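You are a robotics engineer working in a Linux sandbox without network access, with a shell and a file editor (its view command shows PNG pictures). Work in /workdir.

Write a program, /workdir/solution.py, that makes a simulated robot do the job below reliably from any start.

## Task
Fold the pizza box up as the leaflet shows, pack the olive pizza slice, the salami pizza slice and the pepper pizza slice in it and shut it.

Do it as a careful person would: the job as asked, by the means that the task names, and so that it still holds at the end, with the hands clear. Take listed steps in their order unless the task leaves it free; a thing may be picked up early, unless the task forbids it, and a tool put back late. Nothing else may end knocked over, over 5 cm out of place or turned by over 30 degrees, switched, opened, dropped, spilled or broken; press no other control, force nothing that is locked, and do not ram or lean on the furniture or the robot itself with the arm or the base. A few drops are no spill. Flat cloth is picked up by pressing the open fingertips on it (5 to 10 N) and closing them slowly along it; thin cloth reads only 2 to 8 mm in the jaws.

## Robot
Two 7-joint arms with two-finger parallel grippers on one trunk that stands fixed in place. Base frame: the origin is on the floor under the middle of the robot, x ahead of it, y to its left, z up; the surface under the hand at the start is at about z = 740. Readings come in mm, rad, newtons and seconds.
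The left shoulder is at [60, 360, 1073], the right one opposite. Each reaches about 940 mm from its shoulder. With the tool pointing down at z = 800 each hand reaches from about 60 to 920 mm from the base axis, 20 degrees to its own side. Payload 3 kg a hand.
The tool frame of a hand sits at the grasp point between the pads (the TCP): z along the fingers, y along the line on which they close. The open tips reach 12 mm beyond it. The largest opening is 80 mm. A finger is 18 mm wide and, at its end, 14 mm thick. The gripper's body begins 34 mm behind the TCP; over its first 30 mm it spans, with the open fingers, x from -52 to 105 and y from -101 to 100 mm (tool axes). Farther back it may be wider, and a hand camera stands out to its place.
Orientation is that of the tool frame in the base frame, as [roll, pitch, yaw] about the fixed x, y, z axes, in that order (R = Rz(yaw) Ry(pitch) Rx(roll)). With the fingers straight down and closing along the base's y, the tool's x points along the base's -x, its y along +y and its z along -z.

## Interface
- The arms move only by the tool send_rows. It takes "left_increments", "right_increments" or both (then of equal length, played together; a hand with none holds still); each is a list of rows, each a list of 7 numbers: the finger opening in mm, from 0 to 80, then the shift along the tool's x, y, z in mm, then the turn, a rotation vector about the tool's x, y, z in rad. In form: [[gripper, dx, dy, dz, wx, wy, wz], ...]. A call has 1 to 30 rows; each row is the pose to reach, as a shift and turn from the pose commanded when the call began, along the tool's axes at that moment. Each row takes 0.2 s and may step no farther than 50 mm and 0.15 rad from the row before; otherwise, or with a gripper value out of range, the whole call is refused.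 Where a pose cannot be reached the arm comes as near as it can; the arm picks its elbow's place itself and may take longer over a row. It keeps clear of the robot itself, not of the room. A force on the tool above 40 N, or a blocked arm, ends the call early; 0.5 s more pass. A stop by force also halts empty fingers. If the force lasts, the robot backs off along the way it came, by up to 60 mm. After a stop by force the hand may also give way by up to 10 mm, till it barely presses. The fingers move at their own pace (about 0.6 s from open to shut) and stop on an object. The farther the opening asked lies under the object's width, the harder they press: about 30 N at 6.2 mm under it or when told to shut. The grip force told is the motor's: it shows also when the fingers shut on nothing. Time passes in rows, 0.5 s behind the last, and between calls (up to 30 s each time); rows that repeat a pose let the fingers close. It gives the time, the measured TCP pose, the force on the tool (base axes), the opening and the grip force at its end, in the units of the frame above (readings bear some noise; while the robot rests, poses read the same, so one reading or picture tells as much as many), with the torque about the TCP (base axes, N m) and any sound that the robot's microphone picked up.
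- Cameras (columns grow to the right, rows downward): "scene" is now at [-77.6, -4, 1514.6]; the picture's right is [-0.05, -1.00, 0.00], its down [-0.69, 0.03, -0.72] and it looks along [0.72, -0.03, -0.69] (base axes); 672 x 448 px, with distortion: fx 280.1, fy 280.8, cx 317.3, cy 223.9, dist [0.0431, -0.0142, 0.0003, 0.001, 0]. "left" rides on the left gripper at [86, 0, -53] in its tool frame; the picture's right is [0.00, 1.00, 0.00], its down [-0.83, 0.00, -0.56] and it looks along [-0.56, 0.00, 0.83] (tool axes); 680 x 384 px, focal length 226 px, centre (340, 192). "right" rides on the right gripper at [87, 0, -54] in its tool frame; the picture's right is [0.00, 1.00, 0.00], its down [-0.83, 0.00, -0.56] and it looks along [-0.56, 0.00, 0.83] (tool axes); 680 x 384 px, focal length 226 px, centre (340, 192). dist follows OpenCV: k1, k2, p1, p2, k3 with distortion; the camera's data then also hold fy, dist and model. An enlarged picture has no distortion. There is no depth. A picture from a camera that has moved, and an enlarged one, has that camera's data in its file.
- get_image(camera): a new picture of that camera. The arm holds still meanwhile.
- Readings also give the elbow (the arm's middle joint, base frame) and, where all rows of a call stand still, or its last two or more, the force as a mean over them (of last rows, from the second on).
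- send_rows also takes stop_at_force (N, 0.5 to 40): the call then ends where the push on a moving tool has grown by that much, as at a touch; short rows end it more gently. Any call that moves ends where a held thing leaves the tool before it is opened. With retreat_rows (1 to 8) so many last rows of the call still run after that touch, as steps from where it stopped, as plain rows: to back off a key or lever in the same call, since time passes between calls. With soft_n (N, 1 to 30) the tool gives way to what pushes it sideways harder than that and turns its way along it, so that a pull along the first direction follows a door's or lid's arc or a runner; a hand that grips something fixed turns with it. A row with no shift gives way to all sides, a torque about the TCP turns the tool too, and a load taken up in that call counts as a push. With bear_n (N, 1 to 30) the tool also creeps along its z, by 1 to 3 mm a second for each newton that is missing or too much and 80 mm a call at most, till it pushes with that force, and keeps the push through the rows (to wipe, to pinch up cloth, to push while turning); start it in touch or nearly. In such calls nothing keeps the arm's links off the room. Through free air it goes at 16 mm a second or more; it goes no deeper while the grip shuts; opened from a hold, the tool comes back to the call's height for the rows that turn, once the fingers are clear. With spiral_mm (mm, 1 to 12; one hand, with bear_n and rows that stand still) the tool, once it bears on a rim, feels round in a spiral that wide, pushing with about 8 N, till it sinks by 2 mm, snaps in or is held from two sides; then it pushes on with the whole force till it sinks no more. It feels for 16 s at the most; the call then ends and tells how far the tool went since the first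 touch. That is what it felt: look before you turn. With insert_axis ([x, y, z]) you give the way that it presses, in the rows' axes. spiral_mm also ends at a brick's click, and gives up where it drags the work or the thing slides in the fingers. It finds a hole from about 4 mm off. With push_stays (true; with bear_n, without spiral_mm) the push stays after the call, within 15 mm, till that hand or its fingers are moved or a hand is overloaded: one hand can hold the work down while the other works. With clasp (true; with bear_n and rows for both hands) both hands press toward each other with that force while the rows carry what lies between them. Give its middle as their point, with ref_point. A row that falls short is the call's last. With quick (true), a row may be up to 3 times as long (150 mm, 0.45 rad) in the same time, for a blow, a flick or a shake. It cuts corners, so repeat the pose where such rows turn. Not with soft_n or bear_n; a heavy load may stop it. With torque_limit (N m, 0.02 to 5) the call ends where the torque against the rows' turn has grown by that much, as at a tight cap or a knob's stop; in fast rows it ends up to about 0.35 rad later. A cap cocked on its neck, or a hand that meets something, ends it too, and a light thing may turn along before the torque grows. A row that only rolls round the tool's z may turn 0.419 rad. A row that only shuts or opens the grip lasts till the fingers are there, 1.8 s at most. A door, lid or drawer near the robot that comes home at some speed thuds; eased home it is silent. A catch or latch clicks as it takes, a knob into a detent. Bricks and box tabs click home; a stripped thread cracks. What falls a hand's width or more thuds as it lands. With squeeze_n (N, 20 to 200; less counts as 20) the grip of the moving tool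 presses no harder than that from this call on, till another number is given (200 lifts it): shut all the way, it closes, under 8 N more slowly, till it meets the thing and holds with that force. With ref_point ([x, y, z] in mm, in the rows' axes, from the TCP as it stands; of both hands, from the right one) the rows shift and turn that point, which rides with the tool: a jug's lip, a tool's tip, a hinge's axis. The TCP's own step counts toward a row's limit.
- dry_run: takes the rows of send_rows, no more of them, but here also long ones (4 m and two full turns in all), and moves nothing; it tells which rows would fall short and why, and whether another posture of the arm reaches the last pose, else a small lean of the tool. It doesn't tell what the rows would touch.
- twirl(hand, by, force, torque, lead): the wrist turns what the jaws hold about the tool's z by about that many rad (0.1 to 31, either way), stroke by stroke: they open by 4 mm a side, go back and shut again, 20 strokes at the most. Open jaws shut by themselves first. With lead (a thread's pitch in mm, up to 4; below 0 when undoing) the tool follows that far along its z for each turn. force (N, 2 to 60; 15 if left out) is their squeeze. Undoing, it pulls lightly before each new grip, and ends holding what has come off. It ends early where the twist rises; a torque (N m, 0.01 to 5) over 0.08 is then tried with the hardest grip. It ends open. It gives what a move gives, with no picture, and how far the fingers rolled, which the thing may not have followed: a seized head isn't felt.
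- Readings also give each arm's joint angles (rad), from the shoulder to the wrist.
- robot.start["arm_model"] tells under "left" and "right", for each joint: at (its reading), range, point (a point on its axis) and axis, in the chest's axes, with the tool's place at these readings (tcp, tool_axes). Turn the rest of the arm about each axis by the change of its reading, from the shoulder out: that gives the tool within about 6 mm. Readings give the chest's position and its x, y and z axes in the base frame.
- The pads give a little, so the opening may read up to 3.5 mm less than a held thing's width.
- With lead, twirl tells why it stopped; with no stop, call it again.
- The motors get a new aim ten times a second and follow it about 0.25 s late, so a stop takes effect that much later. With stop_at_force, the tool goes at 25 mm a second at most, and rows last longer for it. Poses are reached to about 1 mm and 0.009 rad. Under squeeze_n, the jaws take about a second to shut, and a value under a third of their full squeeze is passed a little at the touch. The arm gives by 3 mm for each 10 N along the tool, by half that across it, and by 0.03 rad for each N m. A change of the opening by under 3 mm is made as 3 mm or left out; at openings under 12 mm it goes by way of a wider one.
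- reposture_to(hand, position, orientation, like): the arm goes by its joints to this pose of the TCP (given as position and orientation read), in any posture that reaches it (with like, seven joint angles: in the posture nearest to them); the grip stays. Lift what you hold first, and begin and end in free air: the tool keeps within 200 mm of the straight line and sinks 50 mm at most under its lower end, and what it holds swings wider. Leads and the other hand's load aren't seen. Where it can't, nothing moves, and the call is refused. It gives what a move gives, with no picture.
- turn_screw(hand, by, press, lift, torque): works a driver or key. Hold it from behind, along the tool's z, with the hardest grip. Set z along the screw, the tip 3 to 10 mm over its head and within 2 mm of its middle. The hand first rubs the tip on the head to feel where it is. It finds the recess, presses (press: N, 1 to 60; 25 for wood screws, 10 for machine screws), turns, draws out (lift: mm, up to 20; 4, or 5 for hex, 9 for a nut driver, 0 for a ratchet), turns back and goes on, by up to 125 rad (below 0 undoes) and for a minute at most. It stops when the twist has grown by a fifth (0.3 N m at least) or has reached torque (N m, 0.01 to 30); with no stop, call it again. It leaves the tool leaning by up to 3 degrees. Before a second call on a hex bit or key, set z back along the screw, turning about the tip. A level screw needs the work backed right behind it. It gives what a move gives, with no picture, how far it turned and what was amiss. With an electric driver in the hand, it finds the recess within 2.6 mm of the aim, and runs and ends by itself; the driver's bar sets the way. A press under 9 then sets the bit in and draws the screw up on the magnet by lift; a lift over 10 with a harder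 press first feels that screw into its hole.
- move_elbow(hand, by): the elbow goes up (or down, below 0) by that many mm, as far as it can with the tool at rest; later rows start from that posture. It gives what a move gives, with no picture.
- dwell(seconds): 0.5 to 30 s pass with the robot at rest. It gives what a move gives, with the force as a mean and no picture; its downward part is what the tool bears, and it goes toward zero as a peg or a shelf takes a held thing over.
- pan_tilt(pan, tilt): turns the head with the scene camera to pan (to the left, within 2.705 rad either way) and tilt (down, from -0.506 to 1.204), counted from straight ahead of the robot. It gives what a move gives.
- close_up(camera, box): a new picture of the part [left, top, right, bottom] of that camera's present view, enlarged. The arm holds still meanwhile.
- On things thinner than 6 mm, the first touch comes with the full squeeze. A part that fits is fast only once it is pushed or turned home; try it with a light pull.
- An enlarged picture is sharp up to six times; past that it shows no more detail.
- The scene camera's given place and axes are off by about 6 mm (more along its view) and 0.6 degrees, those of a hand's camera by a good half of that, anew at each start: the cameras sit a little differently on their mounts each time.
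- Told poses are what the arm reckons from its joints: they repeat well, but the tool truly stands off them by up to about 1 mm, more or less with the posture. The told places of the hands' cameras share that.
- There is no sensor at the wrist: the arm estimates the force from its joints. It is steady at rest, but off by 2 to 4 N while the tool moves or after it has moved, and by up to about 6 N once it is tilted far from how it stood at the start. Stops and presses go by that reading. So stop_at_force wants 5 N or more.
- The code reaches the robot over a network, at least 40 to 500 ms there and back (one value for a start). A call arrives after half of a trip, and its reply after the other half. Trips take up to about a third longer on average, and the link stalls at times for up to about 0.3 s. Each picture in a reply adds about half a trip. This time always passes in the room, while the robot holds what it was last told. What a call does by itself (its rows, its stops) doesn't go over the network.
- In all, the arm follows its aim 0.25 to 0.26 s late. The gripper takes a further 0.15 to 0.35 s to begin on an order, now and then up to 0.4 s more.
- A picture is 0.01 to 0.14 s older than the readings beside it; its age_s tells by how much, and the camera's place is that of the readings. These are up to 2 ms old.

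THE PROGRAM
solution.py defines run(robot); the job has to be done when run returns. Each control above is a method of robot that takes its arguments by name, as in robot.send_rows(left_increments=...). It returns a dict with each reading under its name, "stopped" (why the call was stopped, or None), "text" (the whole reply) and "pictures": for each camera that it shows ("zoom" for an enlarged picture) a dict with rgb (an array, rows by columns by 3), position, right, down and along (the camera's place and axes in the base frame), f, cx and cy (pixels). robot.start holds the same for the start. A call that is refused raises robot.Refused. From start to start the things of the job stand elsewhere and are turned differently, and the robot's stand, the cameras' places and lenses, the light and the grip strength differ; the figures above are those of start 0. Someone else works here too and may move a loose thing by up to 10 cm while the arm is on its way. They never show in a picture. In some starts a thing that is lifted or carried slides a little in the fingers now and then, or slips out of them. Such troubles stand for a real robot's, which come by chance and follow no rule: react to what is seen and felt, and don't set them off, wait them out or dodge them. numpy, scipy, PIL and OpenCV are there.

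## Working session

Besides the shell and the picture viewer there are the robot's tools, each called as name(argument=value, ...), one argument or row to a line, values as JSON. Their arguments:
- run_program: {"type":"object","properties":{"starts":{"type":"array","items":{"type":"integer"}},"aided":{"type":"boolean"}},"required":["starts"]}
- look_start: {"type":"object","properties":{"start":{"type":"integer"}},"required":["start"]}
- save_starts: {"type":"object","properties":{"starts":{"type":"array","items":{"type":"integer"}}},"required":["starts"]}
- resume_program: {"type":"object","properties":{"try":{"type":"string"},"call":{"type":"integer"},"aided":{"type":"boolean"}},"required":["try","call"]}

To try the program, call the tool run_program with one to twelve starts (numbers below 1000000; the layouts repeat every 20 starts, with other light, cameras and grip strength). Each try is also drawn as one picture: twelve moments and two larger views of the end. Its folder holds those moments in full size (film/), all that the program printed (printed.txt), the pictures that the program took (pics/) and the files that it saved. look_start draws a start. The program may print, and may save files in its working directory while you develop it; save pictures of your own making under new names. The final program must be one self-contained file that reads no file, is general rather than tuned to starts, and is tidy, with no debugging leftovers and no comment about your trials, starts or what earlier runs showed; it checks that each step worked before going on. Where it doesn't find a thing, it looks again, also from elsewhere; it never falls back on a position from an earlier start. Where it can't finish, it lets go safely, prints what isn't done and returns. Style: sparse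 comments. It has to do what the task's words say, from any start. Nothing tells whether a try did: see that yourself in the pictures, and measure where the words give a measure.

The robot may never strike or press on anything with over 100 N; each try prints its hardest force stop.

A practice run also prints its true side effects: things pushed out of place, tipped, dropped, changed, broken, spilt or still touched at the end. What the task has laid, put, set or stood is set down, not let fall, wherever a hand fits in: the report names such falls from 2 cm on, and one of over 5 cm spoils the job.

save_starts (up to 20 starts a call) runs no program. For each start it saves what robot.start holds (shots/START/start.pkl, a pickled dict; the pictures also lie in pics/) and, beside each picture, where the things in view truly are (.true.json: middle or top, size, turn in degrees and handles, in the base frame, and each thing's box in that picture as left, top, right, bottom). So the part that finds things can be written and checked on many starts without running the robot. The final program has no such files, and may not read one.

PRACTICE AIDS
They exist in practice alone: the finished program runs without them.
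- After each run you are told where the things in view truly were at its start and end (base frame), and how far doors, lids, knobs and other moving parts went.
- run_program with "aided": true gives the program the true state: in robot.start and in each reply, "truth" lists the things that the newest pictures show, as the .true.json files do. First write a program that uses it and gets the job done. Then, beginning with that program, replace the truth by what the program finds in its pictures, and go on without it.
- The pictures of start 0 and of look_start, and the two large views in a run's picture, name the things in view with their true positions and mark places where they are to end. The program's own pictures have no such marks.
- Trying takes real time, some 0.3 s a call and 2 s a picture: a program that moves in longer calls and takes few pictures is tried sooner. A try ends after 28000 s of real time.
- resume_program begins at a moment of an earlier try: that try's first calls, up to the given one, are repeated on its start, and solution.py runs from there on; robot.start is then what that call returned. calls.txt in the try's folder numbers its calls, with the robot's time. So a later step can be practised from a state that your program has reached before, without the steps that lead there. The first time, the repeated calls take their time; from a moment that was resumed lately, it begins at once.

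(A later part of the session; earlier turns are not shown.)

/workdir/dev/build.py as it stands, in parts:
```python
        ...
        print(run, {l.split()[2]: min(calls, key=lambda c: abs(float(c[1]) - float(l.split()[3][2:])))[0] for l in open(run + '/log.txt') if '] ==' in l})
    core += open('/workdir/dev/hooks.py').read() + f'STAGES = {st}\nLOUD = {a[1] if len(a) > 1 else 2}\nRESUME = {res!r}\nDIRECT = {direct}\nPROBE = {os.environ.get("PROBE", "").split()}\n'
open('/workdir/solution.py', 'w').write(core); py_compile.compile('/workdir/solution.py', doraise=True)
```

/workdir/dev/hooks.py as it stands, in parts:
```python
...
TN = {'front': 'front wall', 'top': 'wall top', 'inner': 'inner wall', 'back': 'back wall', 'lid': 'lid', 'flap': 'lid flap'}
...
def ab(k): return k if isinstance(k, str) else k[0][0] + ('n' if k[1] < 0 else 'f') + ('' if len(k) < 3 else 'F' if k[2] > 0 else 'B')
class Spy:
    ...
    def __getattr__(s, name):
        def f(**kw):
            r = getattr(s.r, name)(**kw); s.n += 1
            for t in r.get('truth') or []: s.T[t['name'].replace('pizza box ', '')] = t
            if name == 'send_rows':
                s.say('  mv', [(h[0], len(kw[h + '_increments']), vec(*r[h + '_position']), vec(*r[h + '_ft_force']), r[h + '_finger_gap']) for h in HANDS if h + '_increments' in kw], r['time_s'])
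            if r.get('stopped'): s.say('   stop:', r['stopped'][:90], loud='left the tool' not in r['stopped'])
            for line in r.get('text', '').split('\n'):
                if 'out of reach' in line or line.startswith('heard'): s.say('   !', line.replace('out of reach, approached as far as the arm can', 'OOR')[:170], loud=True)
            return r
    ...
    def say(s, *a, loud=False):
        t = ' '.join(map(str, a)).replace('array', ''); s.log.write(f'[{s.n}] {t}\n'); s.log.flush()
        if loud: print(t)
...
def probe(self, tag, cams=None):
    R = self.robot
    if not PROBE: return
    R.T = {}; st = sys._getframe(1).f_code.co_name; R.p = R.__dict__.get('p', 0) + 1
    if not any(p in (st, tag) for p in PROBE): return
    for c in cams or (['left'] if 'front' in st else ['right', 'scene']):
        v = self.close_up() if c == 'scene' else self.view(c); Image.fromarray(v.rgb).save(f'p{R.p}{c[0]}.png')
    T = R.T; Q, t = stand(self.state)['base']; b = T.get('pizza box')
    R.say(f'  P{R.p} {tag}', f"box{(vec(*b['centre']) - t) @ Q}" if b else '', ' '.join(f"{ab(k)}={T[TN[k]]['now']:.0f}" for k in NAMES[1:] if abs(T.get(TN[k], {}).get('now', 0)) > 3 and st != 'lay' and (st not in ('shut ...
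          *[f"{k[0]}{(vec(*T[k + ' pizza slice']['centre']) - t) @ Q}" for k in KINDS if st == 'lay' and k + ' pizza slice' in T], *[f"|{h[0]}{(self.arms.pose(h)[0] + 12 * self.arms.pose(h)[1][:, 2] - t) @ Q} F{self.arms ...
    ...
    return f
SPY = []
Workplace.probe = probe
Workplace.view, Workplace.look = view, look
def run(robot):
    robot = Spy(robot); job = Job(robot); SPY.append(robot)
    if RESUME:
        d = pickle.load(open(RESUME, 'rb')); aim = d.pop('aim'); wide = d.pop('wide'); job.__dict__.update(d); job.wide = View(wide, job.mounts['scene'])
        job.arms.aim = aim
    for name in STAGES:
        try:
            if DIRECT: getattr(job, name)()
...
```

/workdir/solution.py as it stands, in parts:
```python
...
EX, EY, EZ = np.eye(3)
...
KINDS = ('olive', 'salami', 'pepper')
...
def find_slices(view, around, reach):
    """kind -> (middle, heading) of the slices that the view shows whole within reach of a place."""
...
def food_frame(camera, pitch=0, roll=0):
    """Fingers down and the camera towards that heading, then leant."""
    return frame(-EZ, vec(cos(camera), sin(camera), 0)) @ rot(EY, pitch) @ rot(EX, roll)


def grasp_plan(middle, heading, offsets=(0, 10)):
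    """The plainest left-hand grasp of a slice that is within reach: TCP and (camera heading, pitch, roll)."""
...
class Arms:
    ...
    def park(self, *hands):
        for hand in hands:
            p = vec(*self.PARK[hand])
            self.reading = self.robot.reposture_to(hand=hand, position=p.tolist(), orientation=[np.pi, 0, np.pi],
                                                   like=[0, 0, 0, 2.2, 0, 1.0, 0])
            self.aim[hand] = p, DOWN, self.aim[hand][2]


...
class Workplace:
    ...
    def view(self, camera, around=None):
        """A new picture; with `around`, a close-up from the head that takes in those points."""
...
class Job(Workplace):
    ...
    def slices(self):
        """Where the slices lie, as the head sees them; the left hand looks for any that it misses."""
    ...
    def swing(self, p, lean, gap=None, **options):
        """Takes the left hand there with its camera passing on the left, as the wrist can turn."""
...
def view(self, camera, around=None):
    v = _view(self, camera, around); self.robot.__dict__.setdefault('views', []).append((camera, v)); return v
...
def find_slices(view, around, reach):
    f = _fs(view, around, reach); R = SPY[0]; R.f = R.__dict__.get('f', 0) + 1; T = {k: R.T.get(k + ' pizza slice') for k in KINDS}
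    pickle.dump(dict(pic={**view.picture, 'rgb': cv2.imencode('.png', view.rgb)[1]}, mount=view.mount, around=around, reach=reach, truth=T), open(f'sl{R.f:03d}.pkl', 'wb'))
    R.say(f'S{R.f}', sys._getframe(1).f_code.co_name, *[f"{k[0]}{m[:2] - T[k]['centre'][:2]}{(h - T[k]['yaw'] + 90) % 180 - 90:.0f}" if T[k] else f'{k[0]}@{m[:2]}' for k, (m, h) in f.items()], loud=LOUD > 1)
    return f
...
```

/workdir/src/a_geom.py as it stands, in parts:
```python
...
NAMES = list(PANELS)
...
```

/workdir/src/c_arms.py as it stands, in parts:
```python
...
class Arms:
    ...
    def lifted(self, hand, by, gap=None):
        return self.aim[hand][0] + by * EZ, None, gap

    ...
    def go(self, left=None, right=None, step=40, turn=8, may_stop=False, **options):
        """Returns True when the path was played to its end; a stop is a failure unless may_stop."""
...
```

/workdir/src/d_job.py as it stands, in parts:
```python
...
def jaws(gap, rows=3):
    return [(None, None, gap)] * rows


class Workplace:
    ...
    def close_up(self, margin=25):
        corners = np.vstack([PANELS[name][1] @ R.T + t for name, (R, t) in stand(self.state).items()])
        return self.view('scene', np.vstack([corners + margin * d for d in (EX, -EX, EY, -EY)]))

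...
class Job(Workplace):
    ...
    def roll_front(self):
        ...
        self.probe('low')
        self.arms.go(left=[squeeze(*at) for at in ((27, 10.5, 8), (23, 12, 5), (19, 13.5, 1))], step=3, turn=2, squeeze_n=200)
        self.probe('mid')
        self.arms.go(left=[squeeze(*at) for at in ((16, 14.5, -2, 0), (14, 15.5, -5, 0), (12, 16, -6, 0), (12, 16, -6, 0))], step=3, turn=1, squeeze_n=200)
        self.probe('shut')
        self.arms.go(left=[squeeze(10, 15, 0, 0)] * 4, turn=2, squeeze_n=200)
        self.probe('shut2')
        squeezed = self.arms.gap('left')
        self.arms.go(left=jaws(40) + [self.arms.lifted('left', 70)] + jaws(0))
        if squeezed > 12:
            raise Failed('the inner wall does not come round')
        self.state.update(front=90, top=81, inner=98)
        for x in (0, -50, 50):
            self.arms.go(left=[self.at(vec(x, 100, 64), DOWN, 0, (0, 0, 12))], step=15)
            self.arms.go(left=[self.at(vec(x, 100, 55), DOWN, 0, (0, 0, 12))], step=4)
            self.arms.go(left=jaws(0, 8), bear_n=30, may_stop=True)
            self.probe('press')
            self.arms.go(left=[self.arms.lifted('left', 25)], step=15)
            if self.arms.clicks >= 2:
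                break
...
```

```bash
cd /workdir
python3 - <<'E'
s=open('src/d_job.py').read()
s=s.replace("self.state.update(front=90, top=81, inner=98)","self.state.update(front=90, top=88, inner=91)")
open('src/d_job.py','w').write(s)
s=open('dev/hooks.py').read()
s=s.replace("SPY = []\n","""SPY = []
_clear = Job.clear
def clear(self):
    R = self.robot; R.c = R.__dict__.get('c', 0) + 1; R.T = {}
    if self.wide:
        Image.fromarray(self.close_up(60).rgb).save(f'fail{R.c}.png'); T = R.T; b = T.get('pizza box')
        R.say(f'FAIL{R.c} n={R.n}', b and (b['centre'], b['yaw'], b.get('tilt')), ' '.join(f"{ab(k)}={T[TN[k]]['now']:.0f}" for k in NAMES[1:] if abs(T.get(TN[k], {}).get('now', 0)) > 3), loud=True)
    return _clear(self)
Job.clear = clear
""")
open('dev/hooks.py','w').write(s)
E
python3 dev/build.py ":+" 1
```

```text
(no output)
```

run_program(
  starts=[0,7,17,2],
  aided=true,
)

```text
start 0: the program ran to its end; ended at 563 s after 253 calls; force stops 0; side effects: none; picture: runs/061_start0/film.png
truly, at the start (base frame, mm): pizza box middle [697.0, -176.0, 741.0], turned -169.0 degrees; olive pizza slice middle [666.0, 205.0, 753.0], turned -103.0 degrees; pizza box inside top [697.0, -178.0, 743.0], turned -169.0 degrees; salami pizza slice middle [748.0, 191.0, 753.0], turned -100.0 degrees; pepper pizza slice middle [831.0, 177.0, 753.0], turned -97.0 degrees; pizza box right side middle [572.0, -200.0, 741.0], turned to 0.0 degrees (shut 90.0, open 0.0); pizza box right front ear middle [547.0, -70.0, 741.0], turned to -0.0 degrees (shut 90.0, open 0.0); pizza box right back ear middle [596.0, -329.0, 741.0], turned to 0.0 degrees (shut 90.0, open 0.0); pizza tray middle [748.0, 191.0, 745.0], turned -100.0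 degrees; pizza box front wall middle [672.0, -46.0, 741.0], turned to -0.0 degrees (shut 90.0, open 0.0); pizza box wall top middle [666.0, -18.0, 741.0], turned to -0.0 degrees (shut 90.0, open 0.0); pizza box inner wall middle [661.0, 10.0, 741.0], turned to 0.0 degrees (shut 90.0, open 0.0); pizza box back wall middle [721.0, -306.0, 741.0], turned to -0.0 degrees (shut 90.0, open 0.0); pizza box right lid wing middle [631.0, -456.0, 741.0], turned to 0.0 degrees (shut 90.0, open 0.0); pizza box left side middle [821.0, -152.0, 741.0], turned to 0.0 degrees (shut 90.0, open 0.0)
truly, at the end (base frame, mm): pizza box middle [690.0, -48.0, 741.0], turned 91.0 degrees; olive pizza slice middle [632.0, -48.0, 752.0], turned -89.0 degrees; salami pizza slice middle [725.0, -88.0, 752.0], turned 1.0 degrees; pepper pizza slice middle [724.0, -8.0, 752.0], turned 1.0 degrees; pizza box right back ear middle [586.0, 24.0, 767.0], turned to 90.0 degrees (shut 90.0, open 0.0); tea towel middle [382.0, 700.0, 853.0], its own corners [[496.0, 867.0, 851.0], [491.0, 865.0, 853.0], [492.0, 858.0, 854.0], [492.0, 854.0, 856.0]], 26% lying open; pizza tray middle [748.0, 191.0, 745.0], turned -100.0 degrees; pizza box left lid wing middle [690.0, -146.0, 772.0], turned to 88.0 degrees (shut 90.0, open 0.0)
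truly, parts that move: pizza box right side turns from 90 (shut) to 0 (open) degrees: 0 at the start, 0 to 90.1 on the way, 89.2 at the end; pizza box right front ear turns from 90 (shut) to 0 (open) degrees: -0 at the start, -0.4 to 145.9 on the way, 89.6 at the end; pizza box right back ear turns from 90 (shut) to 0 (open) degrees: 0 at the start, 0 to 151.2 on the way, 90 at the end; pizza box front wall turns from 90 (shut) to 0 (open) degrees: -0 at the start, -1.6 to 91 on the way, 89.4 at the end; pizza box wall top turns from 90 (shut) to 0 (open) degrees: -0 at the start, -0 to 96.9 on the way, 89.2 at the end; pizza box inner wall turns from 90 (shut) to 0 (open) degrees: 0 at the start, 0 to 110.9 on the way, 90 at the end; pizza box back wall turns from 90 (shut) to 0 (open) degrees: -0 at the start, -3.6 to 90.4 on the way, 90.4 at the end; pizza box right lid wing turns from 90 (shut) to 0 (open) degrees: 0 at the start, 0 to 94 on the way, 87.8 at the end
   ! heard: click, click
L24 bring (651,-46,-90) d=(-6.5,-1.5,0.2) tilt=0 ok=0.76 n=1 front=92/89 top=87/89 inner=90/90 back=30/25 lid=10 flap=100 sn=89/89 wn=52 enF=90/90 enB=89/90 sf=91/90 wf=52 efF=90/90 efB=86/90 0.4s 
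== shut t=563 n=253

start 7: the program ran to its end; ended at 514 s after 265 calls; force stops 0; side effects: none; picture: runs/061_start7/film.png
truly, at the start (base frame, mm): pizza box middle [659.0, -110.0, 741.0], turned -162.0 degrees; olive pizza slice middle [881.0, 267.0, 753.0], turned 119.0 degrees; pizza box inside top [659.0, -112.0, 743.0], turned -162.0 degrees; salami pizza slice middle [810.0, 222.0, 753.0], turned 122.0 degrees; pepper pizza slice middle [739.0, 177.0, 753.0], turned 125.0 degrees; pizza box right back ear middle [580.0, -275.0, 741.0], turned to 0.0 degrees (shut 90.0, open 0.0); pizza box right side middle [538.0, -150.0, 741.0], turned to 0.0 degrees (shut 90.0, open 0.0); pizza box back wall middle [700.0, -236.0, 741.0], turned to -0.0 degrees (shut 90.0, open 0.0); pizza box right lid wing middle [630.0, -396.0, 741.0], turned to 0.0 degrees (shut 90.0, open 0.0); pizza box right front ear middle [496.0, -25.0, 741.0], turned to -0.0 degrees (shut 90.0, open 0.0); pizza box inner wall middle [599.0, 70.0, 741.0], turned to 0.0 degrees (shut 90.0, open 0.0); pizza box lid middle [741.0, -356.0, 741.0], turned to 0.0 degrees (shut 90.0, open 0.0); pizza box front wall middle [617.0, 15.0, 741.0], turned to -0.0 degrees (shut 90.0, open 0.0); pizza box wall top middle [608.0, 43.0, 741.0], turned to -0.0 degrees (shut 90.0, open 0.0); pizza box left back ear middle [821.0, -195.0, 741.0], turned to 0.0 degrees (shut 90.0, open 0.0); pizza tray middle [810.0, 222.0, 745.0], turned 122.0 degrees
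truly, at the end (base frame, mm): pizza box middle [691.0, -42.0, 741.0], turned 91.0 degrees; olive pizza slice middle [634.0, -40.0, 752.0], turned 91.0 degrees; pizza box inside top [689.0, -42.0, 743.0], turned 91.0 degrees; salami pizza slice middle [722.0, -83.0, 752.0], turned -179.0 degrees; pepper pizza slice middle [721.0, -3.0, 752.0], turned -179.0 degrees; pizza box right back ear middle [586.0, 29.0, 767.0], turned to 90.0 degrees (shut 90.0, open 0.0); pizza box left back ear middle [589.0, -118.0, 767.0], turned to 90.0 degrees (shut 90.0, open 0.0); tea towel middle [382.0, 700.0, 853.0], its own corners [[496.0, 867.0, 851.0], [491.0, 865.0, 853.0], [492.0, 858.0, 854.0], [492.0, 854.0, 856.0]], 26% lying open; pizza box right lid wing middle [688.0, 55.0, 772.0], turned to 87.8 degrees (shut 90.0, open 0.0)
truly, parts that move: pizza box right back ear turns from 90 (shut) to 0 (open) degrees: 0 at the start, 0 to 151.1 on the way, 90 at the end; pizza box right side turns from 90 (shut) to 0 (open) degrees: 0 at the start, 0 to 89.9 on the way, 89.2 at the end; pizza box back wall turns from 90 (shut) to 0 (open) degrees: -0 at the start, -3.7 to 90.5 on the way, 90.5 at the end; pizza box right lid wing turns from 90 (shut) to 0 (open) degrees: 0 at the start, 0 to 94.4 on the way, 87.8 at the end; pizza box right front ear turns from 90 (shut) to 0 (open) degrees: -0 at the start, -0.6 to 146.1 on the way, 89.6 at the end; pizza box inner wall turns from 90 (shut) to 0 (open) degrees: 0 at the start, 0 to 110 on the way, 94.2 at the end; pizza box lid turns from 90 (shut) to 0 (open) degrees: 0 at the start, -2 to 89.7 on the way, 89.7 at the end; pizza box front wall turns from 90 (shut) to 0 (open) degrees: -0 at the start, -0.9 to 91.1 on the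 way, 89.5 at the end
   ! heard: click, click
pack: the slice is no longer in the fingers
FAIL1 n=183 ([655.0, -43.0, 741.0], 91.0, 0) front=90 top=85 inner=94 back=27 lid=13 sn=89 enF=90 enB=89 sf=89 efF=90 efB=90
== shut t=514 n=265

start 17: the program ran to its end; ended at 407 s after 192 calls; force stops 0; side effects: pizza box inner is still touched; pizza box right side is still touched; picture: runs/061_start17/film.png
truly, at the start (base frame, mm): pizza box middle [706.0, 4.0, 741.0], turned -175.0 degrees; olive pizza slice middle [743.0, 392.0, 753.0], turned -142.0 degrees; pizza box inside top [706.0, 2.0, 743.0], turned -175.0 degrees; salami pizza slice middle [798.0, 329.0, 753.0], turned -139.0 degrees; pepper pizza slice middle [853.0, 265.0, 753.0], turned -136.0 degrees; pizza box right side middle [580.0, -7.0, 741.0], turned to 0.0 degrees (shut 90.0, open 0.0); pizza box right back ear middle [591.0, -139.0, 741.0], turned to 0.0 degrees (shut 90.0, open 0.0); pizza box right front ear middle [568.0, 125.0, 741.0], turned to -0.0 degrees (shut 90.0, open 0.0); pizza box back wall middle [718.0, -128.0, 741.0], turned to -0.0 degrees (shut 90.0, open 0.0); pizza box inner wall middle [690.0, 192.0, 741.0], turned to 0.0 degrees (shut 90.0, open 0.0); pizza box right lid wing middle [612.0, -268.0, 741.0], turned to 0.0 degrees (shut 90.0, open 0.0); pizza tray middle [798.0, 329.0, 745.0], turned -139.0 degrees; pizza box wall top middle [692.0, 164.0, 741.0], turned to -0.0 degrees (shut 90.0, open 0.0); pizza box front wall middle [695.0, 135.0, 741.0], turned to -0.0 degrees (shut 90.0, open 0.0); pizza box lid middle [729.0, -255.0, 741.0], turned to 0.0 degrees (shut 90.0, open 0.0); pizza box left side middle [833.0, 15.0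, 741.0], turned to 0.0 degrees (shut 90.0, open 0.0)
truly, at the end (base frame, mm): pizza box middle [670.0, -167.0, 745.0], turned 180.0 degrees; olive pizza slice middle [743.0, 392.0, 753.0], turned -142.0 degrees; pizza box inside top [670.0, -169.0, 746.0], turned 180.0 degrees; salami pizza slice middle [798.0, 329.0, 753.0], turned -139.0 degrees; pepper pizza slice middle [853.0, 265.0, 753.0], turned -136.0 degrees; pizza box inner wall middle [671.0, -51.0, 812.0], turned to 50.4 degrees (shut 90.0, open 0.0); pizza box wall top middle [671.0, -31.0, 793.0], turned to 35.6 degrees (shut 90.0, open 0.0); pizza box right back ear middle [567.0, -299.0, 766.0], turned to 0.1 degrees (shut 90.0, open 0.0); pizza box front wall middle [671.0, -46.0, 769.0], turned to 52.8 degrees (shut 90.0, open 0.0); pizza box right side middle [568.0, -167.0, 770.0], turned to 87.8 degrees (shut 90.0, open 0.0); pizza box left front ear middle [746.0, -62.0, 776.0], turned to 83.1 degrees (shut 90.0, open 0.0); pizza box right front ear middle [598.0, -62.0, 775.0], turned to 85.7 degrees (shut 90.0, open 0.0); pizza box back wall middle [669.0, -300.0, 741.0], turned to 1.8 degrees (shut 90.0, open 0.0); pizza box left side middle [774.0, -169.0, 770.0], turned to 84.3 degrees (shut 90.0, open 0.0); pizza box right lid wing middle [551.0, -429.0, 742.0], turned to 0.9 degrees (shut 90.0, open 0.0); pizza box lid middle [669.0, -427.0, 741.0], turned to -0.0 degrees (shut 90.0, open 0.0)
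truly, parts that move: pizza box right side turns from 90 (shut) to 0 (open) degrees: 0 at the start, 0 to 90.5 on the way, 87.8 at the end; pizza box right back ear turns from 90 (shut) to 0 (open) degrees: 0 at the start, 0 to 0.1 on the way, 0.1 at the end; pizza box right front ear turns from 90 (shut) to 0 (open) degrees: -0 at the start, -0.2 to 145.6 on the way, 85.7 at the end; pizza box back wall turns from 90 (shut) to 0 (open) degrees: -0 at the start, -3.7 to 1.8 on the way, 1.8 at the end; pizza box inner wall turns from 90 (shut) to 0 (open) degrees: 0 at the start, 0 to 106.8 on the way, 50.4 at the end; pizza box right lid wing turns from 90 (shut) to 0 (open) degrees: 0 at the start, 0 to 0.9 on the way, 0.9 at the end; pizza box wall top turns from 90 (shut) to 0 (open) degrees: -0 at the start, -0 to 96.8 on the way, 35.6 at the end; pizza box front wall turns from 90 (shut) to 0 (open) degrees: -0 at the start, -0.3 to 91.2 on the way, 52.8 at the end
L13 roll_front (670,-171,-1) d=(1.7,-2.6,0.1) tilt=0 ok=0.85 n=2 front=90/48 top=88/54 inner=91/58 sn=88/88 enF=90/85 sf=86/85 efF=90/82 efB=-14 0.4s 
roll_front: the tabs do not click home
FAIL1 n=113 ([668.0, -168.0, 742.0], 179.0, 0) front=48 top=54 inner=58 sn=88 enF=85 sf=85 efF=82
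L15 hold (670,-170,-1) d=(1.0,-1.4,0.1) tilt=0 ok=0.79 n=1 front=89/48 top=92/47 inner=94/51 sn=59/59 enF=89/86 sf=86/85 efF=90 efB=-14/-13 0.4s 
roll_front: the inner wall does not come round
FAIL2 n=140 ([670.0, -169.0, 744.0], 179.0, 2) front=52 top=36 inner=47 sn=87 enF=85 sf=84 efF=83
L17 hold (671,-171,-1) d=(1.3,-1.5,0.1) tilt=0 ok=0.88 n=1 front=86/50 top=76/36 inner=106/47 sn=58/58 enF=89/79 sf=85/84 efF=90 efB=-14/-13 0.3s 
roll_front: the inner wall does not come round
FAIL3 n=166 ([671.0, -169.0, 744.0], 179.0, 1) front=54 top=36 inner=46 sn=88 enF=86 sf=84 efF=83
L19 hold (671,-171,-0) d=(1.7,-3.5,-0.5) tilt=0 ok=0.75 n=1 front=47/50 top=84/36 inner=99/46 sn=57/57 enF=89/79 sf=85/84 efF=90 efB=-14/-13 0.4s 
roll_front: the inner wall does not come round
ABORT roll_front Failed(Failed('the inner wall does not come round')) [('attempt', 1228)] [0.513, 0.908, 0.136, 1.297, -0.133, 0.944, 0.668] [-0.332, 0.548, 0.489, 2.279, -0.681, 0.419, -0.841]

start 2: the program ran to its end; ended at 556 s after 245 calls; force stops 0; side effects: none; picture: runs/061_start2/film.png
truly, at the start (base frame, mm): pizza box middle [661.0, -41.0, 741.0], turned 162.0 degrees; olive pizza slice middle [870.0, 467.0, 753.0], turned 146.0 degrees; pizza box inside top [661.0, -43.0, 743.0], turned 162.0 degrees; salami pizza slice middle [826.0, 395.0, 753.0], turned 149.0 degrees; pepper pizza slice middle [782.0, 323.0, 753.0], turned 152.0 degrees; pizza box back wall middle [620.0, -167.0, 741.0], turned to -0.0 degrees (shut 90.0, open 0.0); pizza box right back ear middle [500.0, -127.0, 741.0], turned to 0.0 degrees (shut 90.0, open 0.0); pizza box lid middle [581.0, -288.0, 741.0], turned to -0.0 degrees (shut 90.0, open 0.0); pizza box left back ear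 middle [741.0, -206.0, 741.0], turned to 0.0 degrees (shut 90.0, open 0.0); pizza box right lid wing middle [468.0, -255.0, 741.0], turned to 0.0 degrees (shut 90.0, open 0.0); pizza box right side middle [540.0, -2.0, 741.0], turned to 0.0 degrees (shut 90.0, open 0.0); pizza box left lid wing middle [691.0, -328.0, 741.0], turned to 0.0 degrees (shut 90.0, open 0.0); pizza box left side middle [782.0, -81.0, 741.0], turned to 0.0 degrees (shut 90.0, open 0.0); pizza box right front ear middle [582.0, 124.0, 741.0], turned to -0.0 degrees (shut 90.0, open 0.0); pizza tray middle [826.0, 395.0, 745.0], turned 149.0 degrees; pizza box lid flap middle [543.0, -404.0, 741.0], turned to 0.0 degrees (shut 90.0, open 0.0)
truly, at the end (base frame, mm): pizza box middle [690.0, -44.0, 741.0], turned 91.0 degrees; olive pizza slice middle [631.0, -41.0, 752.0], turned 91.0 degrees; salami pizza slice middle [721.0, -84.0, 752.0], turned -179.0 degrees; pepper pizza slice middle [722.0, -4.0, 752.0], turned -179.0 degrees; pizza box right back ear middle [586.0, 28.0, 767.0], turned to 90.0 degrees (shut 90.0, open 0.0); pizza box right lid wing middle [688.0, 54.0, 771.0], turned to 87.8 degrees (shut 90.0, open 0.0)
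truly, parts that move: pizza box back wall turns from 90 (shut) to 0 (open) degrees: -0 at the start, -3.9 to 90.5 on the way, 90.5 at the end; pizza box right back ear turns from 90 (shut) to 0 (open) degrees: 0 at the start, 0 to 148.8 on the way, 90 at the end; pizza box lid turns from 90 (shut) to 0 (open) degrees: -0 at the start, -2.2 to 90 on the way, 90 at the end; pizza box left back ear turns from 90 (shut) to 0 (open) degrees: 0 at the start, -34.6 to 149.5 on the way, 90 at the end; pizza box right lid wing turns from 90 (shut) to 0 (open) degrees: 0 at the start, 0 to 94.6 on the way, 87.8 at the end; pizza box right side turns from 90 (shut) to 0 (open) degrees: 0 at the start, 0 to 90 on the way, 89.2 at the end; pizza box left lid wing turns from 90 (shut) to 0 (open) degrees: 0 at the start, 0 to 96.2 on the way, 88 at the end; pizza box left side turns from 90 (shut) to 0 (open) degrees: 0 at the start, 0 to 150.4 on the way, 89.9 at the end
   ! heard: click, click
== shut t=556 n=245
```

```bash
cd /workdir && mkdir -p bak && cp -r src bak/src061
grep -A24 "== raise_front" runs/061_start17/log.txt | cut -c1-150; echo; grep -B14 -A12 "FAIL1" runs/061_start7/log.txt | cut -c1-150
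```

```text
[84] == raise_front t=176 n=84
[85]   mv [('r', 1, ([ 564.3, -238.8,  780.8]), ([-0.4, -0.7,  1.1]), 2.9)] 176.5
[86]   mv [('l', 6, ([671.3, 109.7, 789.9]), ([-0.4,  0. ,  0.4]), 69.9)] 178.3
[87]   mv [('l', 30, ([671.3, -57.5, 827.8]), ([2.9, 7.2, 4.3]), 68.7)] 185.0
[88]   mv [('l', 4, ([671.2, -64. , 808.3]), ([0.5, 5.1, 9.3]), 68.9)] 186.4
[89]   mv [('l', 6, ([669.3, -57.5, 819.8]), ([ 2. ,  1.5, -0.2]), 69.9)] 188.2
[90]   mv [('l', 5, ([669.2, -60.5, 804.9]), ([-0.8,  1. ,  7.2]), 69.9)] 189.9
[91]   mv [('l', 5, ([669.2, -57.8, 793.6]), ([-0.2, -3.6,  5. ]), 70.6)] 191.5
[92]   mv [('l', 11, ([669.8, -72.4, 785.4]), ([-2.1,  2. , 10.1]), 23.9)] 194.3
[93]   mv [('l', 5, ([670.3, -75. , 767.1]), ([1.6, 3.2, 6.5]), 30.4)] 196.0
[94]   mv [('l', 6, ([669.8, -69.8, 767.1]), ([2.9, 0.7, 3.4]), 20.4)] 198.3
[95]   mv [('l', 8, ([669.6, -65.4, 767.2]), ([ 3.3,  1.1, -0.1]), 11.8)] 200.6
[96]   mv [('l', 6, ([669.6, -66. , 767.7]), ([3.1, 1. , 2.3]), 11.3)] 202.4
[97]   mv [('l', 8, ([669.4, -66.4, 836.6]), ([ 0.5, -0.1, -0.4]), 0.0)] 206.0
[98]   mv [('l', 2, ([668.6, -69.4, 816.1]), ([0.4, 0.5, 0.8]), 0.0)] 207.1
[99]   mv [('l', 3, ([669.4, -71.1, 810.7]), ([-0.5, -0.8,  4.8]), 0.0)] 208.3
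[100]   mv [('l', 8, ([669.3, -77.1, 805.9]), ([-7.9, -2.9, 29.3]), 0.0)] 210.6
[101]   mv [('l', 2, ([669.5, -69.3, 812.1]), ([ 1.6, -0.4,  1.1]), 0.0)] 211.6
[102]   mv [('l', 4, ([625.1, -68.3, 805.4]), ([11.3,  2.3, 13.3]), 0.0)] 213.1
[103]   mv [('l', 3, ([625.1, -68.6, 805.1]), ([ 6.2,  5.6, 28. ]), 0.0)] 214.3
[104]   mv [('l', 8, ([625.3, -69.3, 804.9]), ([ 6.2,  4.9, 29.7]), 0.0)] 216.5
[105]   mv [('l', 2, ([619.2, -69.1, 810.9]), ([ 1.7, -0.4,  0.8]), 0.0)] 217.6
[106]   mv [('l', 7, ([716. , -76.1, 806.2]), ([-13.8,  -2.2,  18.3]), 0.0)] 219.7
[107]   mv [('l', 3, ([717.5, -76.2, 805.2]), ([-19.5,   1.8,  30.7]), 0.0)] 220.9
[108]   mv [('l', 8, ([717.8, -75.2, 804.5]), ([-14.8,   1.1,  28.9]), 0.0)] 223.2

[168] == fold_wings t=365 n=168
[170] L24 pack (658,-44,-89) d=(3.1,-0.6,0.4) tilt=0 ok=0.86 n=1 front=93 top=88 inner=91 back=27 lid=13/13 flap=98/98 sn=89/89 wn=51/52 enF=91 enB=90
[171] S3 slices p[ 1.9 -1.8]0 s[ 1.6 -2.6]-0 o[-0.3 -3. ]-0
[172] S4 slices
[173]   mv [('l', 13, ([881.9, 264.7, 874.3]), ([-1.7, -2.1, -1.2]), 65.9)] 369.9
[174] S5 take p[ 1.8 -4.6]-0 s[ 2.6 -4.2]0 o[ 2. -4.]0
[175]   mv [('l', 2, ([883.3, 264.3, 807.5]), ([-1.1, -0.1, -0.2]), 65.9)] 371.4
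[176] S6 take s[ 1.8 -3.2]0 o[ 1.4 -2.6]-0
[177]   mv [('l', 9, ([883. , 265.7, 765.2]), ([-0.7,  0.2,  4.8]), 36.7)] 375.0
[177]    stop: stopped in row 9 (left hand): the held thing left the tool; the commanded pose is now the 
[178]   mv [('l', 1, ([884.2, 265.7, 765.7]), ([-0.2, -0.3,  2.7]), 37.3)] 376.4
[179]   mv [('l', 6, ([883.7, 265.7, 843.8]), ([-1.1, -0.7,  0.1]), 43.7)] 378.2
[180] L25 pack (658,-44,-89) d=(3.2,-0.6,0.4) tilt=0 ok=0.86 n=1 front=94/90 top=88/85 inner=90/94 back=27 lid=13 flap=98/98 sn=89/89 wn=51 enF=91/90 
[181]   mv [('l', 15, ([598. , -43.9, 840.2]), ([-0.4, -0.4,  0.2]), 43.7)] 382.1
[183] FAIL1 n=183 ([655.0, -43.0, 741.0], 91.0, 0) front=90 top=85 inner=94 back=27 lid=13 sn=89 enF=90 enB=89 sf=89 efF=90 efB=90
[184]   mv [('l', 9, ([598.3, -45. , 910.3]), ([-1.2, -0.9, -0.2]), 65.7)] 385.0
[185]   mv [('l', 3, ([ 598. ,  -44.4, 1010. ]), ([-1.5, -0.3,  0.8]), 65.7)] 386.2
[189] L26 attempt (658,-44,-89) d=(2.8,-0.7,0.4) tilt=0 ok=0.83 n=3 front=93 top=89 inner=92 back=25 lid=15/13 flap=98/98 sn=89/89 wn=50/52 enF=91 enB
[191] L27 pack (658,-44,-89) d=(3.0,-0.7,0.4) tilt=0 ok=0.87 n=1 front=93 top=88 inner=91 back=26 lid=14/13 flap=98/98 sn=89/89 wn=50/52 enF=91 enB=89
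[192] S7 slices p[ 2.  -1.8]0 s[ 0.8 -2.5]0 o[-0.  -2.7]-1
[193] S8 slices
[194]   mv [('l', 13, ([884.1, 264.7, 872.5]), ([-1. ,  0.1,  1.2]), 65.7)] 394.4
[195] S9 take p[ 2.3 -1.2]0 s[ 1.3 -1.2]0 o[ 0.9 -1.5]-0
[196]   mv [('l', 2, ([884.8, 266.7, 809.1]), ([-1.3,  1.1,  1.6]), 65.7)] 395.7
[197] S10 take s[ 0.6 -1.7]0 o[ 0.3 -1. ]-0
[198]   mv [('l', 9, ([884.2, 267. , 763.4]), ([-2.6, -1.1,  2.6]), 43.4)] 399.5
[198]    stop: stopped in row 9 (left hand): the held thing left the tool; the commanded pose is now the 
```

View /workdir/runs/061_start2/film.png

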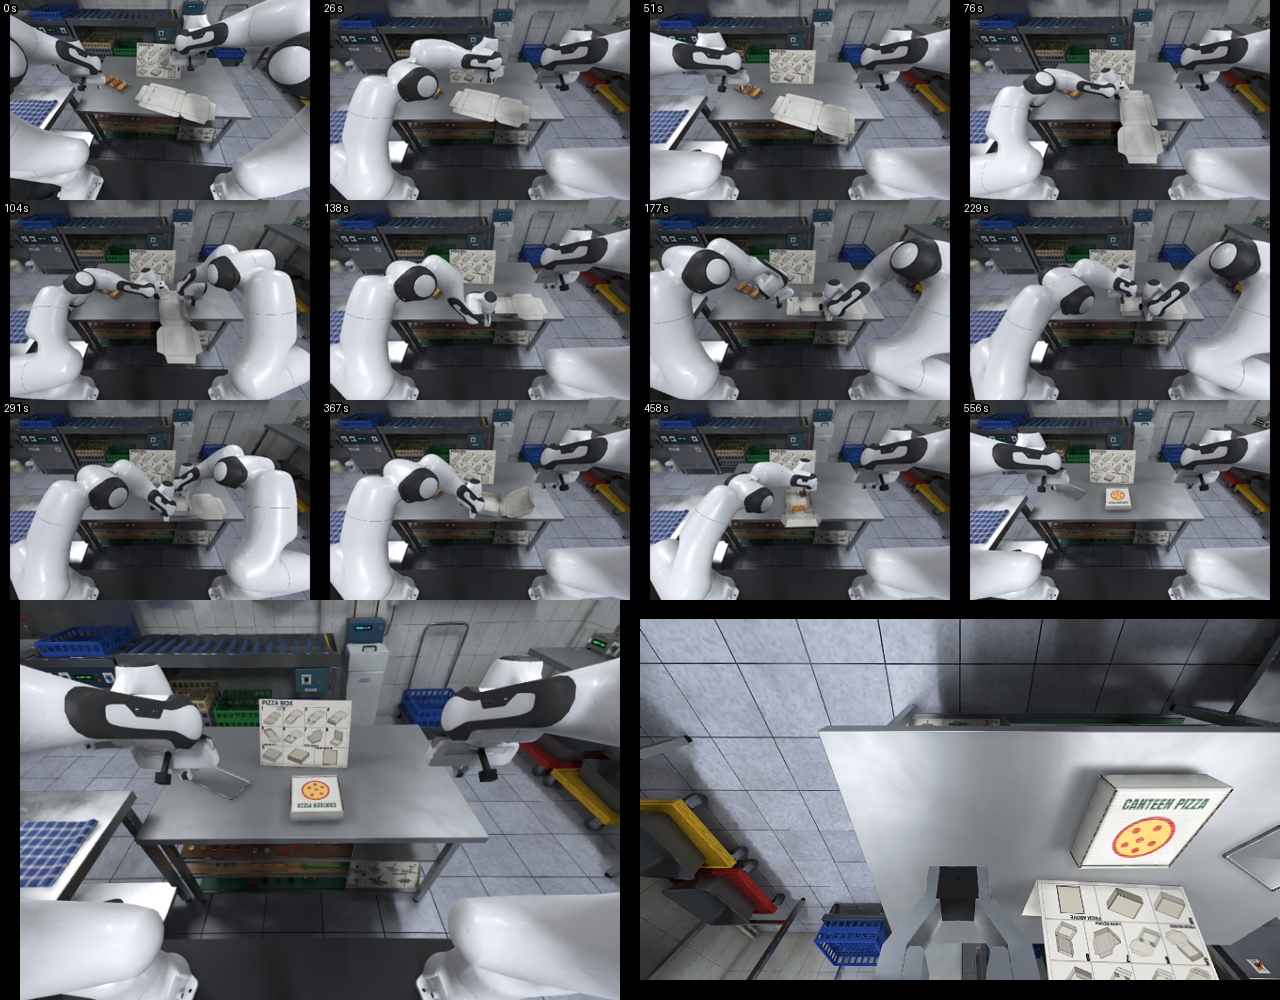

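```bash
cd /workdir && python3 - <<'E'
s=open('src/d_job.py').read()
s=s.replace("""        self.arms.go(left=jaws(40) + [self.arms.lifted('left', 70)] + jaws(0))
""","""        self.arms.go(left=jaws(40))
        self.probe('open')
        self.arms.go(left=[self.arms.lifted('left', 70)] + jaws(0))
        self.probe('lifted')
""")
open('src/d_job.py','w').write(s)
s=open('dev/hooks.py').read()
s=s.replace("r[h + '_finger_gap']) for h","r[h + '_finger_gap'], r[h + '_finger_force']) for h")
s=s.replace("""f"{ab(k)}={T[TN[k]]['now']:.0f}" for k in NAMES[1:] if abs(T.get(TN[k], {}).get('now', 0)) > 3 and st != 'lay'""","""f"{ab(k)}={T[TN[k]]['now']:.1f}" for k in NAMES[1:] if abs(T.get(TN[k], {}).get('now', 0)) > 3 and st != 'lay'""")
open('dev/hooks.py','w').write(s)
E
PROBE="low mid shut shut2 open lifted press" python3 dev/build.py "roll_front" 2 061_start17 raise_front
```

```text
/workdir/runs/061_start17 {'survey': '18', 'fold_near_side': '33', 'fold_far_side': '49', 'fold_front_ears': '74', 'raise_front': '84'}
```

resume_program(
  try="061_start17",
  call=84,
  aided=true,
)

```text
start 17: the program ran to its end; ended at 232 s after 40 calls; force stops 0; side effects: pizza box right side is still touched; picture: runs/062_start17/film.png
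truly, at the start (base frame, mm): pizza box middle [706.0, 4.0, 741.0], turned -175.0 degrees; olive pizza slice middle [743.0, 392.0, 753.0], turned -142.0 degrees; pizza box inside top [706.0, 2.0, 743.0], turned -175.0 degrees; salami pizza slice middle [798.0, 329.0, 753.0], turned -139.0 degrees; pepper pizza slice middle [853.0, 265.0, 753.0], turned -136.0 degrees; pizza box right side middle [580.0, -7.0, 741.0], turned to 0.0 degrees (shut 90.0, open 0.0); pizza box right back ear middle [591.0, -139.0, 741.0], turned to 0.0 degrees (shut 90.0, open 0.0); pizza box right front ear middle [568.0, 125.0, 741.0], turned to -0.0 degrees (shut 90.0, open 0.0); pizza box back wall middle [718.0, -128.0, 741.0], turned to -0.0 degrees (shut 90.0, open 0.0); pizza box inner wall middle [690.0, 192.0, 741.0], turned to 0.0 degrees (shut 90.0, open 0.0); pizza box right lid wing middle [612.0, -268.0, 741.0], turned to 0.0 degrees (shut 90.0, open 0.0); pizza tray middle [798.0, 329.0, 745.0], turned -139.0 degrees; pizza box wall top middle [692.0, 164.0, 741.0], turned to -0.0 degrees (shut 90.0, open 0.0); pizza box front wall middle [695.0, 135.0, 741.0], turned to -0.0 degrees (shut 90.0, open 0.0); pizza box lid middle [729.0, -255.0, 741.0], turned to 0.0 degrees (shut 90.0, open 0.0); pizza box left side middle [833.0, 15.0, 741.0], turned to 0.0 degrees (shut 90.0, open 0.0)
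truly, at the end (base frame, mm): pizza box middle [668.0, -169.0, 742.0], turned 179.0 degrees; olive pizza slice middle [743.0, 392.0, 753.0], turned -142.0 degrees; pizza box inside top [668.0, -171.0, 743.0], turned 179.0 degrees; salami pizza slice middle [798.0, 329.0, 753.0], turned -139.0 degrees; pepper pizza slice middle [853.0, 265.0, 753.0], turned -136.0 degrees; pizza box right back ear middle [564.0, -300.0, 767.0], turned to 0.0 degrees (shut 90.0, open 0.0); pizza box right side middle [565.0, -168.0, 767.0], turned to 88.3 degrees (shut 90.0, open 0.0); pizza box wall top middle [669.0, -66.0, 794.0], turned to 70.0 degrees (shut 90.0, open 0.0); pizza box back wall middle [666.0, -301.0, 742.0], turned to -0.1 degrees (shut 90.0, open 0.0); pizza box right front ear middle [596.0, -65.0, 768.0], turned to 89.6 degrees (shut 90.0, open 0.0); pizza box front wall middle [669.0, -62.0, 767.0], turned to 89.7 degrees (shut 90.0, open 0.0); pizza box inner wall middle [669.0, -70.0, 770.0], turned to 106.8 degrees (shut 90.0, open 0.0); pizza box right lid wing middle [547.0, -430.0, 742.0], turned to 0.0 degrees (shut 90.0, open 0.0); pizza box left side middle [770.0, -171.0, 767.0], turned to 88.3 degrees (shut 90.0, open 0.0); pizza box lid middle [664.0, -428.0, 742.0], turned to 0.1 degrees (shut 90.0, open 0.0); pizza box left back ear middle [775.0, -302.0, 767.0], turned to -13.3 degrees (shut 90.0, open 0.0)
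truly, parts that move: pizza box right side turns from 90 (shut) to 0 (open) degrees: 0 at the start, 0 to 89.6 on the way, 88.3 at the end; pizza box right back ear turns from 90 (shut) to 0 (open) degrees: 0 at the start, 0 to 0 on the way, 0 at the end; pizza box right front ear turns from 90 (shut) to 0 (open) degrees: -0 at the start, -0.2 to 145.6 on the way, 89.6 at the end; pizza box back wall turns from 90 (shut) to 0 (open) degrees: -0 at the start, -3.7 to 1.5 on the way, -0.1 at the end; pizza box inner wall turns from 90 (shut) to 0 (open) degrees: 0 at the start, 0 to 108.9 on the way, 106.8 at the end; pizza box right lid wing turns from 90 (shut) to 0 (open) degrees: 0 at the start, 0 to 0 on the way, 0 at the end; pizza box wall top turns from 90 (shut) to 0 (open) degrees: -0 at the start, -0 to 94.6 on the way, 70 at the end; pizza box front wall turns from 90 (shut) to 0 (open) degrees: -0 at the start, -0.3 to 91.1 on the way, 89.7 at the end
  P6 low box[-2.   0.7  2. ] front=88.7 top=94.6 inner=62.5 sn=89.6 enF=89.9 sf=89.7 efF=89.7 |l[ 1.9 97.  15.1] F[0.4 0.5 7.5] g31.9/2.0 tilt=0
  P7 mid box[-1.   0.7  2. ] front=88.7 top=83.3 inner=82.3 sn=88.7 enF=89.5 sf=88.7 efF=89.5 |l[ 1.5 99.6 14.2] F[0.3 0.3 2.2] g20.2/6.0 tilt=0
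  P8 shut box[-1.   1.7  2. ] front=89.8 top=69.6 inner=108.1 sn=88.6 enF=89.6 sf=88.3 efF=89.7 |l[  1.  103.4  14.8] F[ 2.3 -0.5 -2.1] g11.1/15.8 tilt=0
  P9 shut2 box[-1.   0.7  2. ] front=90.0 top=71.3 inner=108.9 sn=88.4 enF=89.6 sf=88.4 efF=89.6 |l[  1.3 104.   15.1] F[ 2.5  0.8 -1.6] g9.2/20.7 tilt=0
  P10 open box[-1.   0.7  2. ] front=89.8 top=69.7 inner=108.7 sn=88.3 enF=89.6 sf=88.4 efF=89.6 |l[  1.1 104.2  15. ] F[ 1.8 -0.7 -0.8] g40.3/0.1 tilt=0
  P11 lifted box[-1.   0.7  2. ] front=89.8 top=69.7 inner=108.6 sn=88.3 enF=89.6 sf=88.3 efF=89.6 |l[  0.4 103.9  85. ] F[1.1 0.8 0.5] g0.0/16.7 tilt=0
  P12 press box[ 0.  -0.3  2. ] front=90.4 top=69.3 inner=108.6 sn=88.3 enF=90.4 sf=88.3 efF=90.3 |l[ 1.5 98.9 55.4] F[-8.   5.1 28.7] g0.0/16.9 tilt=0
  P13 press box[-4.   2.7  2. ] front=90.4 top=69.4 inner=108.1 sn=88.7 enF=89.9 sf=88.3 efF=90.3 |l[-44.6  99.7  55.6] F[ 4.2  4.7 29.6] g0.0/16.1 tilt=0
  P14 press box[ 4.1 -3.2  2. ] front=89.7 top=70.6 inner=106.5 sn=88.2 enF=89.9 sf=88.3 efF=89.6 |l[50.2 96.4 55.9] F[-13.1   1.6  28.6] g0.0/16.5 tilt=0
L1 roll_front (669,-170,-1) d=(0.6,-1.4,0.2) tilt=0 ok=0.96 n=2 front=91/90 top=88/70 inner=91/107 sn=89/88 enF=90/90 sf=89/88 efF=90/90 efB=-13 0.5s 
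ABORT roll_front Failed('the tabs do not click home') [('roll_front', 954)] [0.707, 0.621, -0.164, 1.714, 0.126, 0.812, 0.476] [-0.36, 0.557, 0.517, 2.281, -0.691, 0.426, -0.829]
```

```bash
cd /workdir
for s in 0 7 2; do awk '/== fold_wings/,/== pack/' runs/061_start$s/log.txt | grep -B2 -A2 "stop:" | grep -v "^--\| S[0-9]" | cut -c1-130; echo; done | head -70; grep -h "left the tool" runs/061_start7/calls.txt | head -3
```

```text
[187]   mv [('l', 9, ([664.7, 205.5, 760.1]), ([-2.3, -1.4,  1.3]), 42.8)] 434.7
[187]    stop: stopped in row 8 (left hand): the held thing left the tool; the commanded pose is now the 
[188]   mv [('l', 1, ([664.7, 205.5, 760.1]), ([-2.2, -1.5,  1.2]), 42.8)] 435.7
[189]   mv [('l', 5, ([664.7, 205.2, 827.3]), ([-1.1, -1.5,  0.1]), 42.8)] 437.4
[204]   mv [('l', 9, ([748.1, 192.1, 760.2]), ([-0.2, -1.6,  0.9]), 38.0)] 460.1
[204]    stop: stopped in row 9 (left hand): the held thing left the tool; the commanded pose is now the 
[205]   mv [('l', 1, ([748.1, 192.2, 760.3]), ([-0.5, -1.7,  0.8]), 44.3)] 462.4
[206]   mv [('l', 5, ([747.7, 191.9, 828.4]), ([-1.2, -0.4, -0.9]), 43.7)] 464.2
[221]   mv [('l', 9, ([830.5, 177.2, 759.9]), ([-1.3, -0.4,  1.8]), 43.0)] 489.3
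[221]    stop: stopped in row 9 (left hand): the held thing left the tool; the commanded pose is now the 
[222]   mv [('l', 1, ([830.4, 177.2, 759.9]), ([-1.6,  0. ,  1.7]), 43.2)] 490.2
[223]   mv [('l', 5, ([831. , 177.2, 827.8]), ([-0.4, -1.4, -0.3]), 42.8)] 492.1

[177]   mv [('l', 9, ([883. , 265.7, 765.2]), ([-0.7,  0.2,  4.8]), 36.7)] 375.0
[177]    stop: stopped in row 9 (left hand): the held thing left the tool; the commanded pose is now the 
[178]   mv [('l', 1, ([884.2, 265.7, 765.7]), ([-0.2, -0.3,  2.7]), 37.3)] 376.4
[179]   mv [('l', 6, ([883.7, 265.7, 843.8]), ([-1.1, -0.7,  0.1]), 43.7)] 378.2
[198]   mv [('l', 9, ([884.2, 267. , 763.4]), ([-2.6, -1.1,  2.6]), 43.4)] 399.5
[198]    stop: stopped in row 9 (left hand): the held thing left the tool; the commanded pose is now the 
[199]   mv [('l', 1, ([884.1, 267. , 763.4]), ([-2.3, -1. ,  1.7]), 43.6)] 400.2
[200]   mv [('l', 6, ([884. , 267.3, 843.5]), ([-0.2, -1.4, -0.2]), 43.6)] 402.0

[180]   mv [('l', 9, ([869.4, 468. , 761.4]), ([0.5, 0.9, 0.4]), 42.8)] 421.9
[180]    stop: stopped in row 9 (left hand): the held thing left the tool; the commanded pose is now the 
[181]   mv [('l', 1, ([869.3, 468. , 761.4]), ([0.3, 0.7, 0.2]), 42.8)] 422.8
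[182]   mv [('l', 6, ([869.3, 467.7, 838.6]), ([ 0.5,  0. , -1.1]), 42.8)] 425.1
[213]   mv [('l', 9, ([782.2, 325.2, 761.1]), ([ 1. , -0.2,  3. ]), 42.8)] 479.9
[213]    stop: stopped in row 9 (left hand): the held thing left the tool; the commanded pose is now the 
[214]   mv [('l', 1, ([783.3, 324.3, 760.4]), ([0.8, 0.6, 3.5]), 42.8)] 480.9
[215]   mv [('l', 5, ([782.5, 324. , 827.5]), ([ 1.5,  0.7, -2.8]), 42.8)] 482.8
```

```bash
cd /workdir && cat > /tmp/x.py <<'E'
def t_grip(self):
    self.arms.park('left'); found = self.slices(); R = self.robot
    def rep(tag, r): R.say(tag, r['left_finger_gap'], r['left_finger_force'], round(r['time_s'], 1), (r['stopped'] or '')[:40], loud=True)
    for kind in KINDS[:2]:
        middle, heading = found[kind]
        p, lean = grasp_plan(middle, heading); self.swing(p + 45 * EZ, lean, 66)
        middle, heading = find_slices(self.view('left'), middle, 170)[kind]
        p, lean = grasp_plan(middle, heading)
        self.arms.go(left=[(p, food_frame(*lean), 66)], step=12)
        for prof in ([52, 52, 43.5, 43.5, 43.5], [43.5] * 4, [52, 52, 43.5, 43.5, 43.5], [53, 53, 53, 49, 49, 49, 44, 44, 44]):
            r = R.send_rows(left_increments=[[g, 0, 0, 0, 0, 0, 0] for g in prof]); rep(str(prof), r)
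            if r['stopped']: rep('  dwell', R.dwell(seconds=1))
            R.send_rows(left_increments=[[66, 0, 0, 0, 0, 0, 0]] * 3)
        for g in (52, 47.5, 44):
            rep(f'  {g}', R.send_rows(left_increments=[[g, 0, 0, 0, 0, 0, 0]]))
        R.send_rows(left_increments=[[66, 0, 0, 0, 0, 0, 0]] * 3)
        self.arms.go(left=[self.arms.lifted('left', 60)])
    print(r['text'])
Job.t_grip = t_grip
E
python3 dev/build.py "t_grip" 0 061_start0 fold_wings; cat /tmp/x.py >> solution.py
```

```text
/workdir/runs/061_start0 {'survey': '18', 'fold_near_side': '33', 'fold_far_side': '49', 'fold_front_ears': '74', 'raise_front': '84', 'roll_front': '109', 'fold_back_ears': '132', 'raise_lid': '147', 'fold_flap': '155', 'fold_wings': '169', 'pack': '234', 'lower_lid': '246', 'shut': '253'}
```

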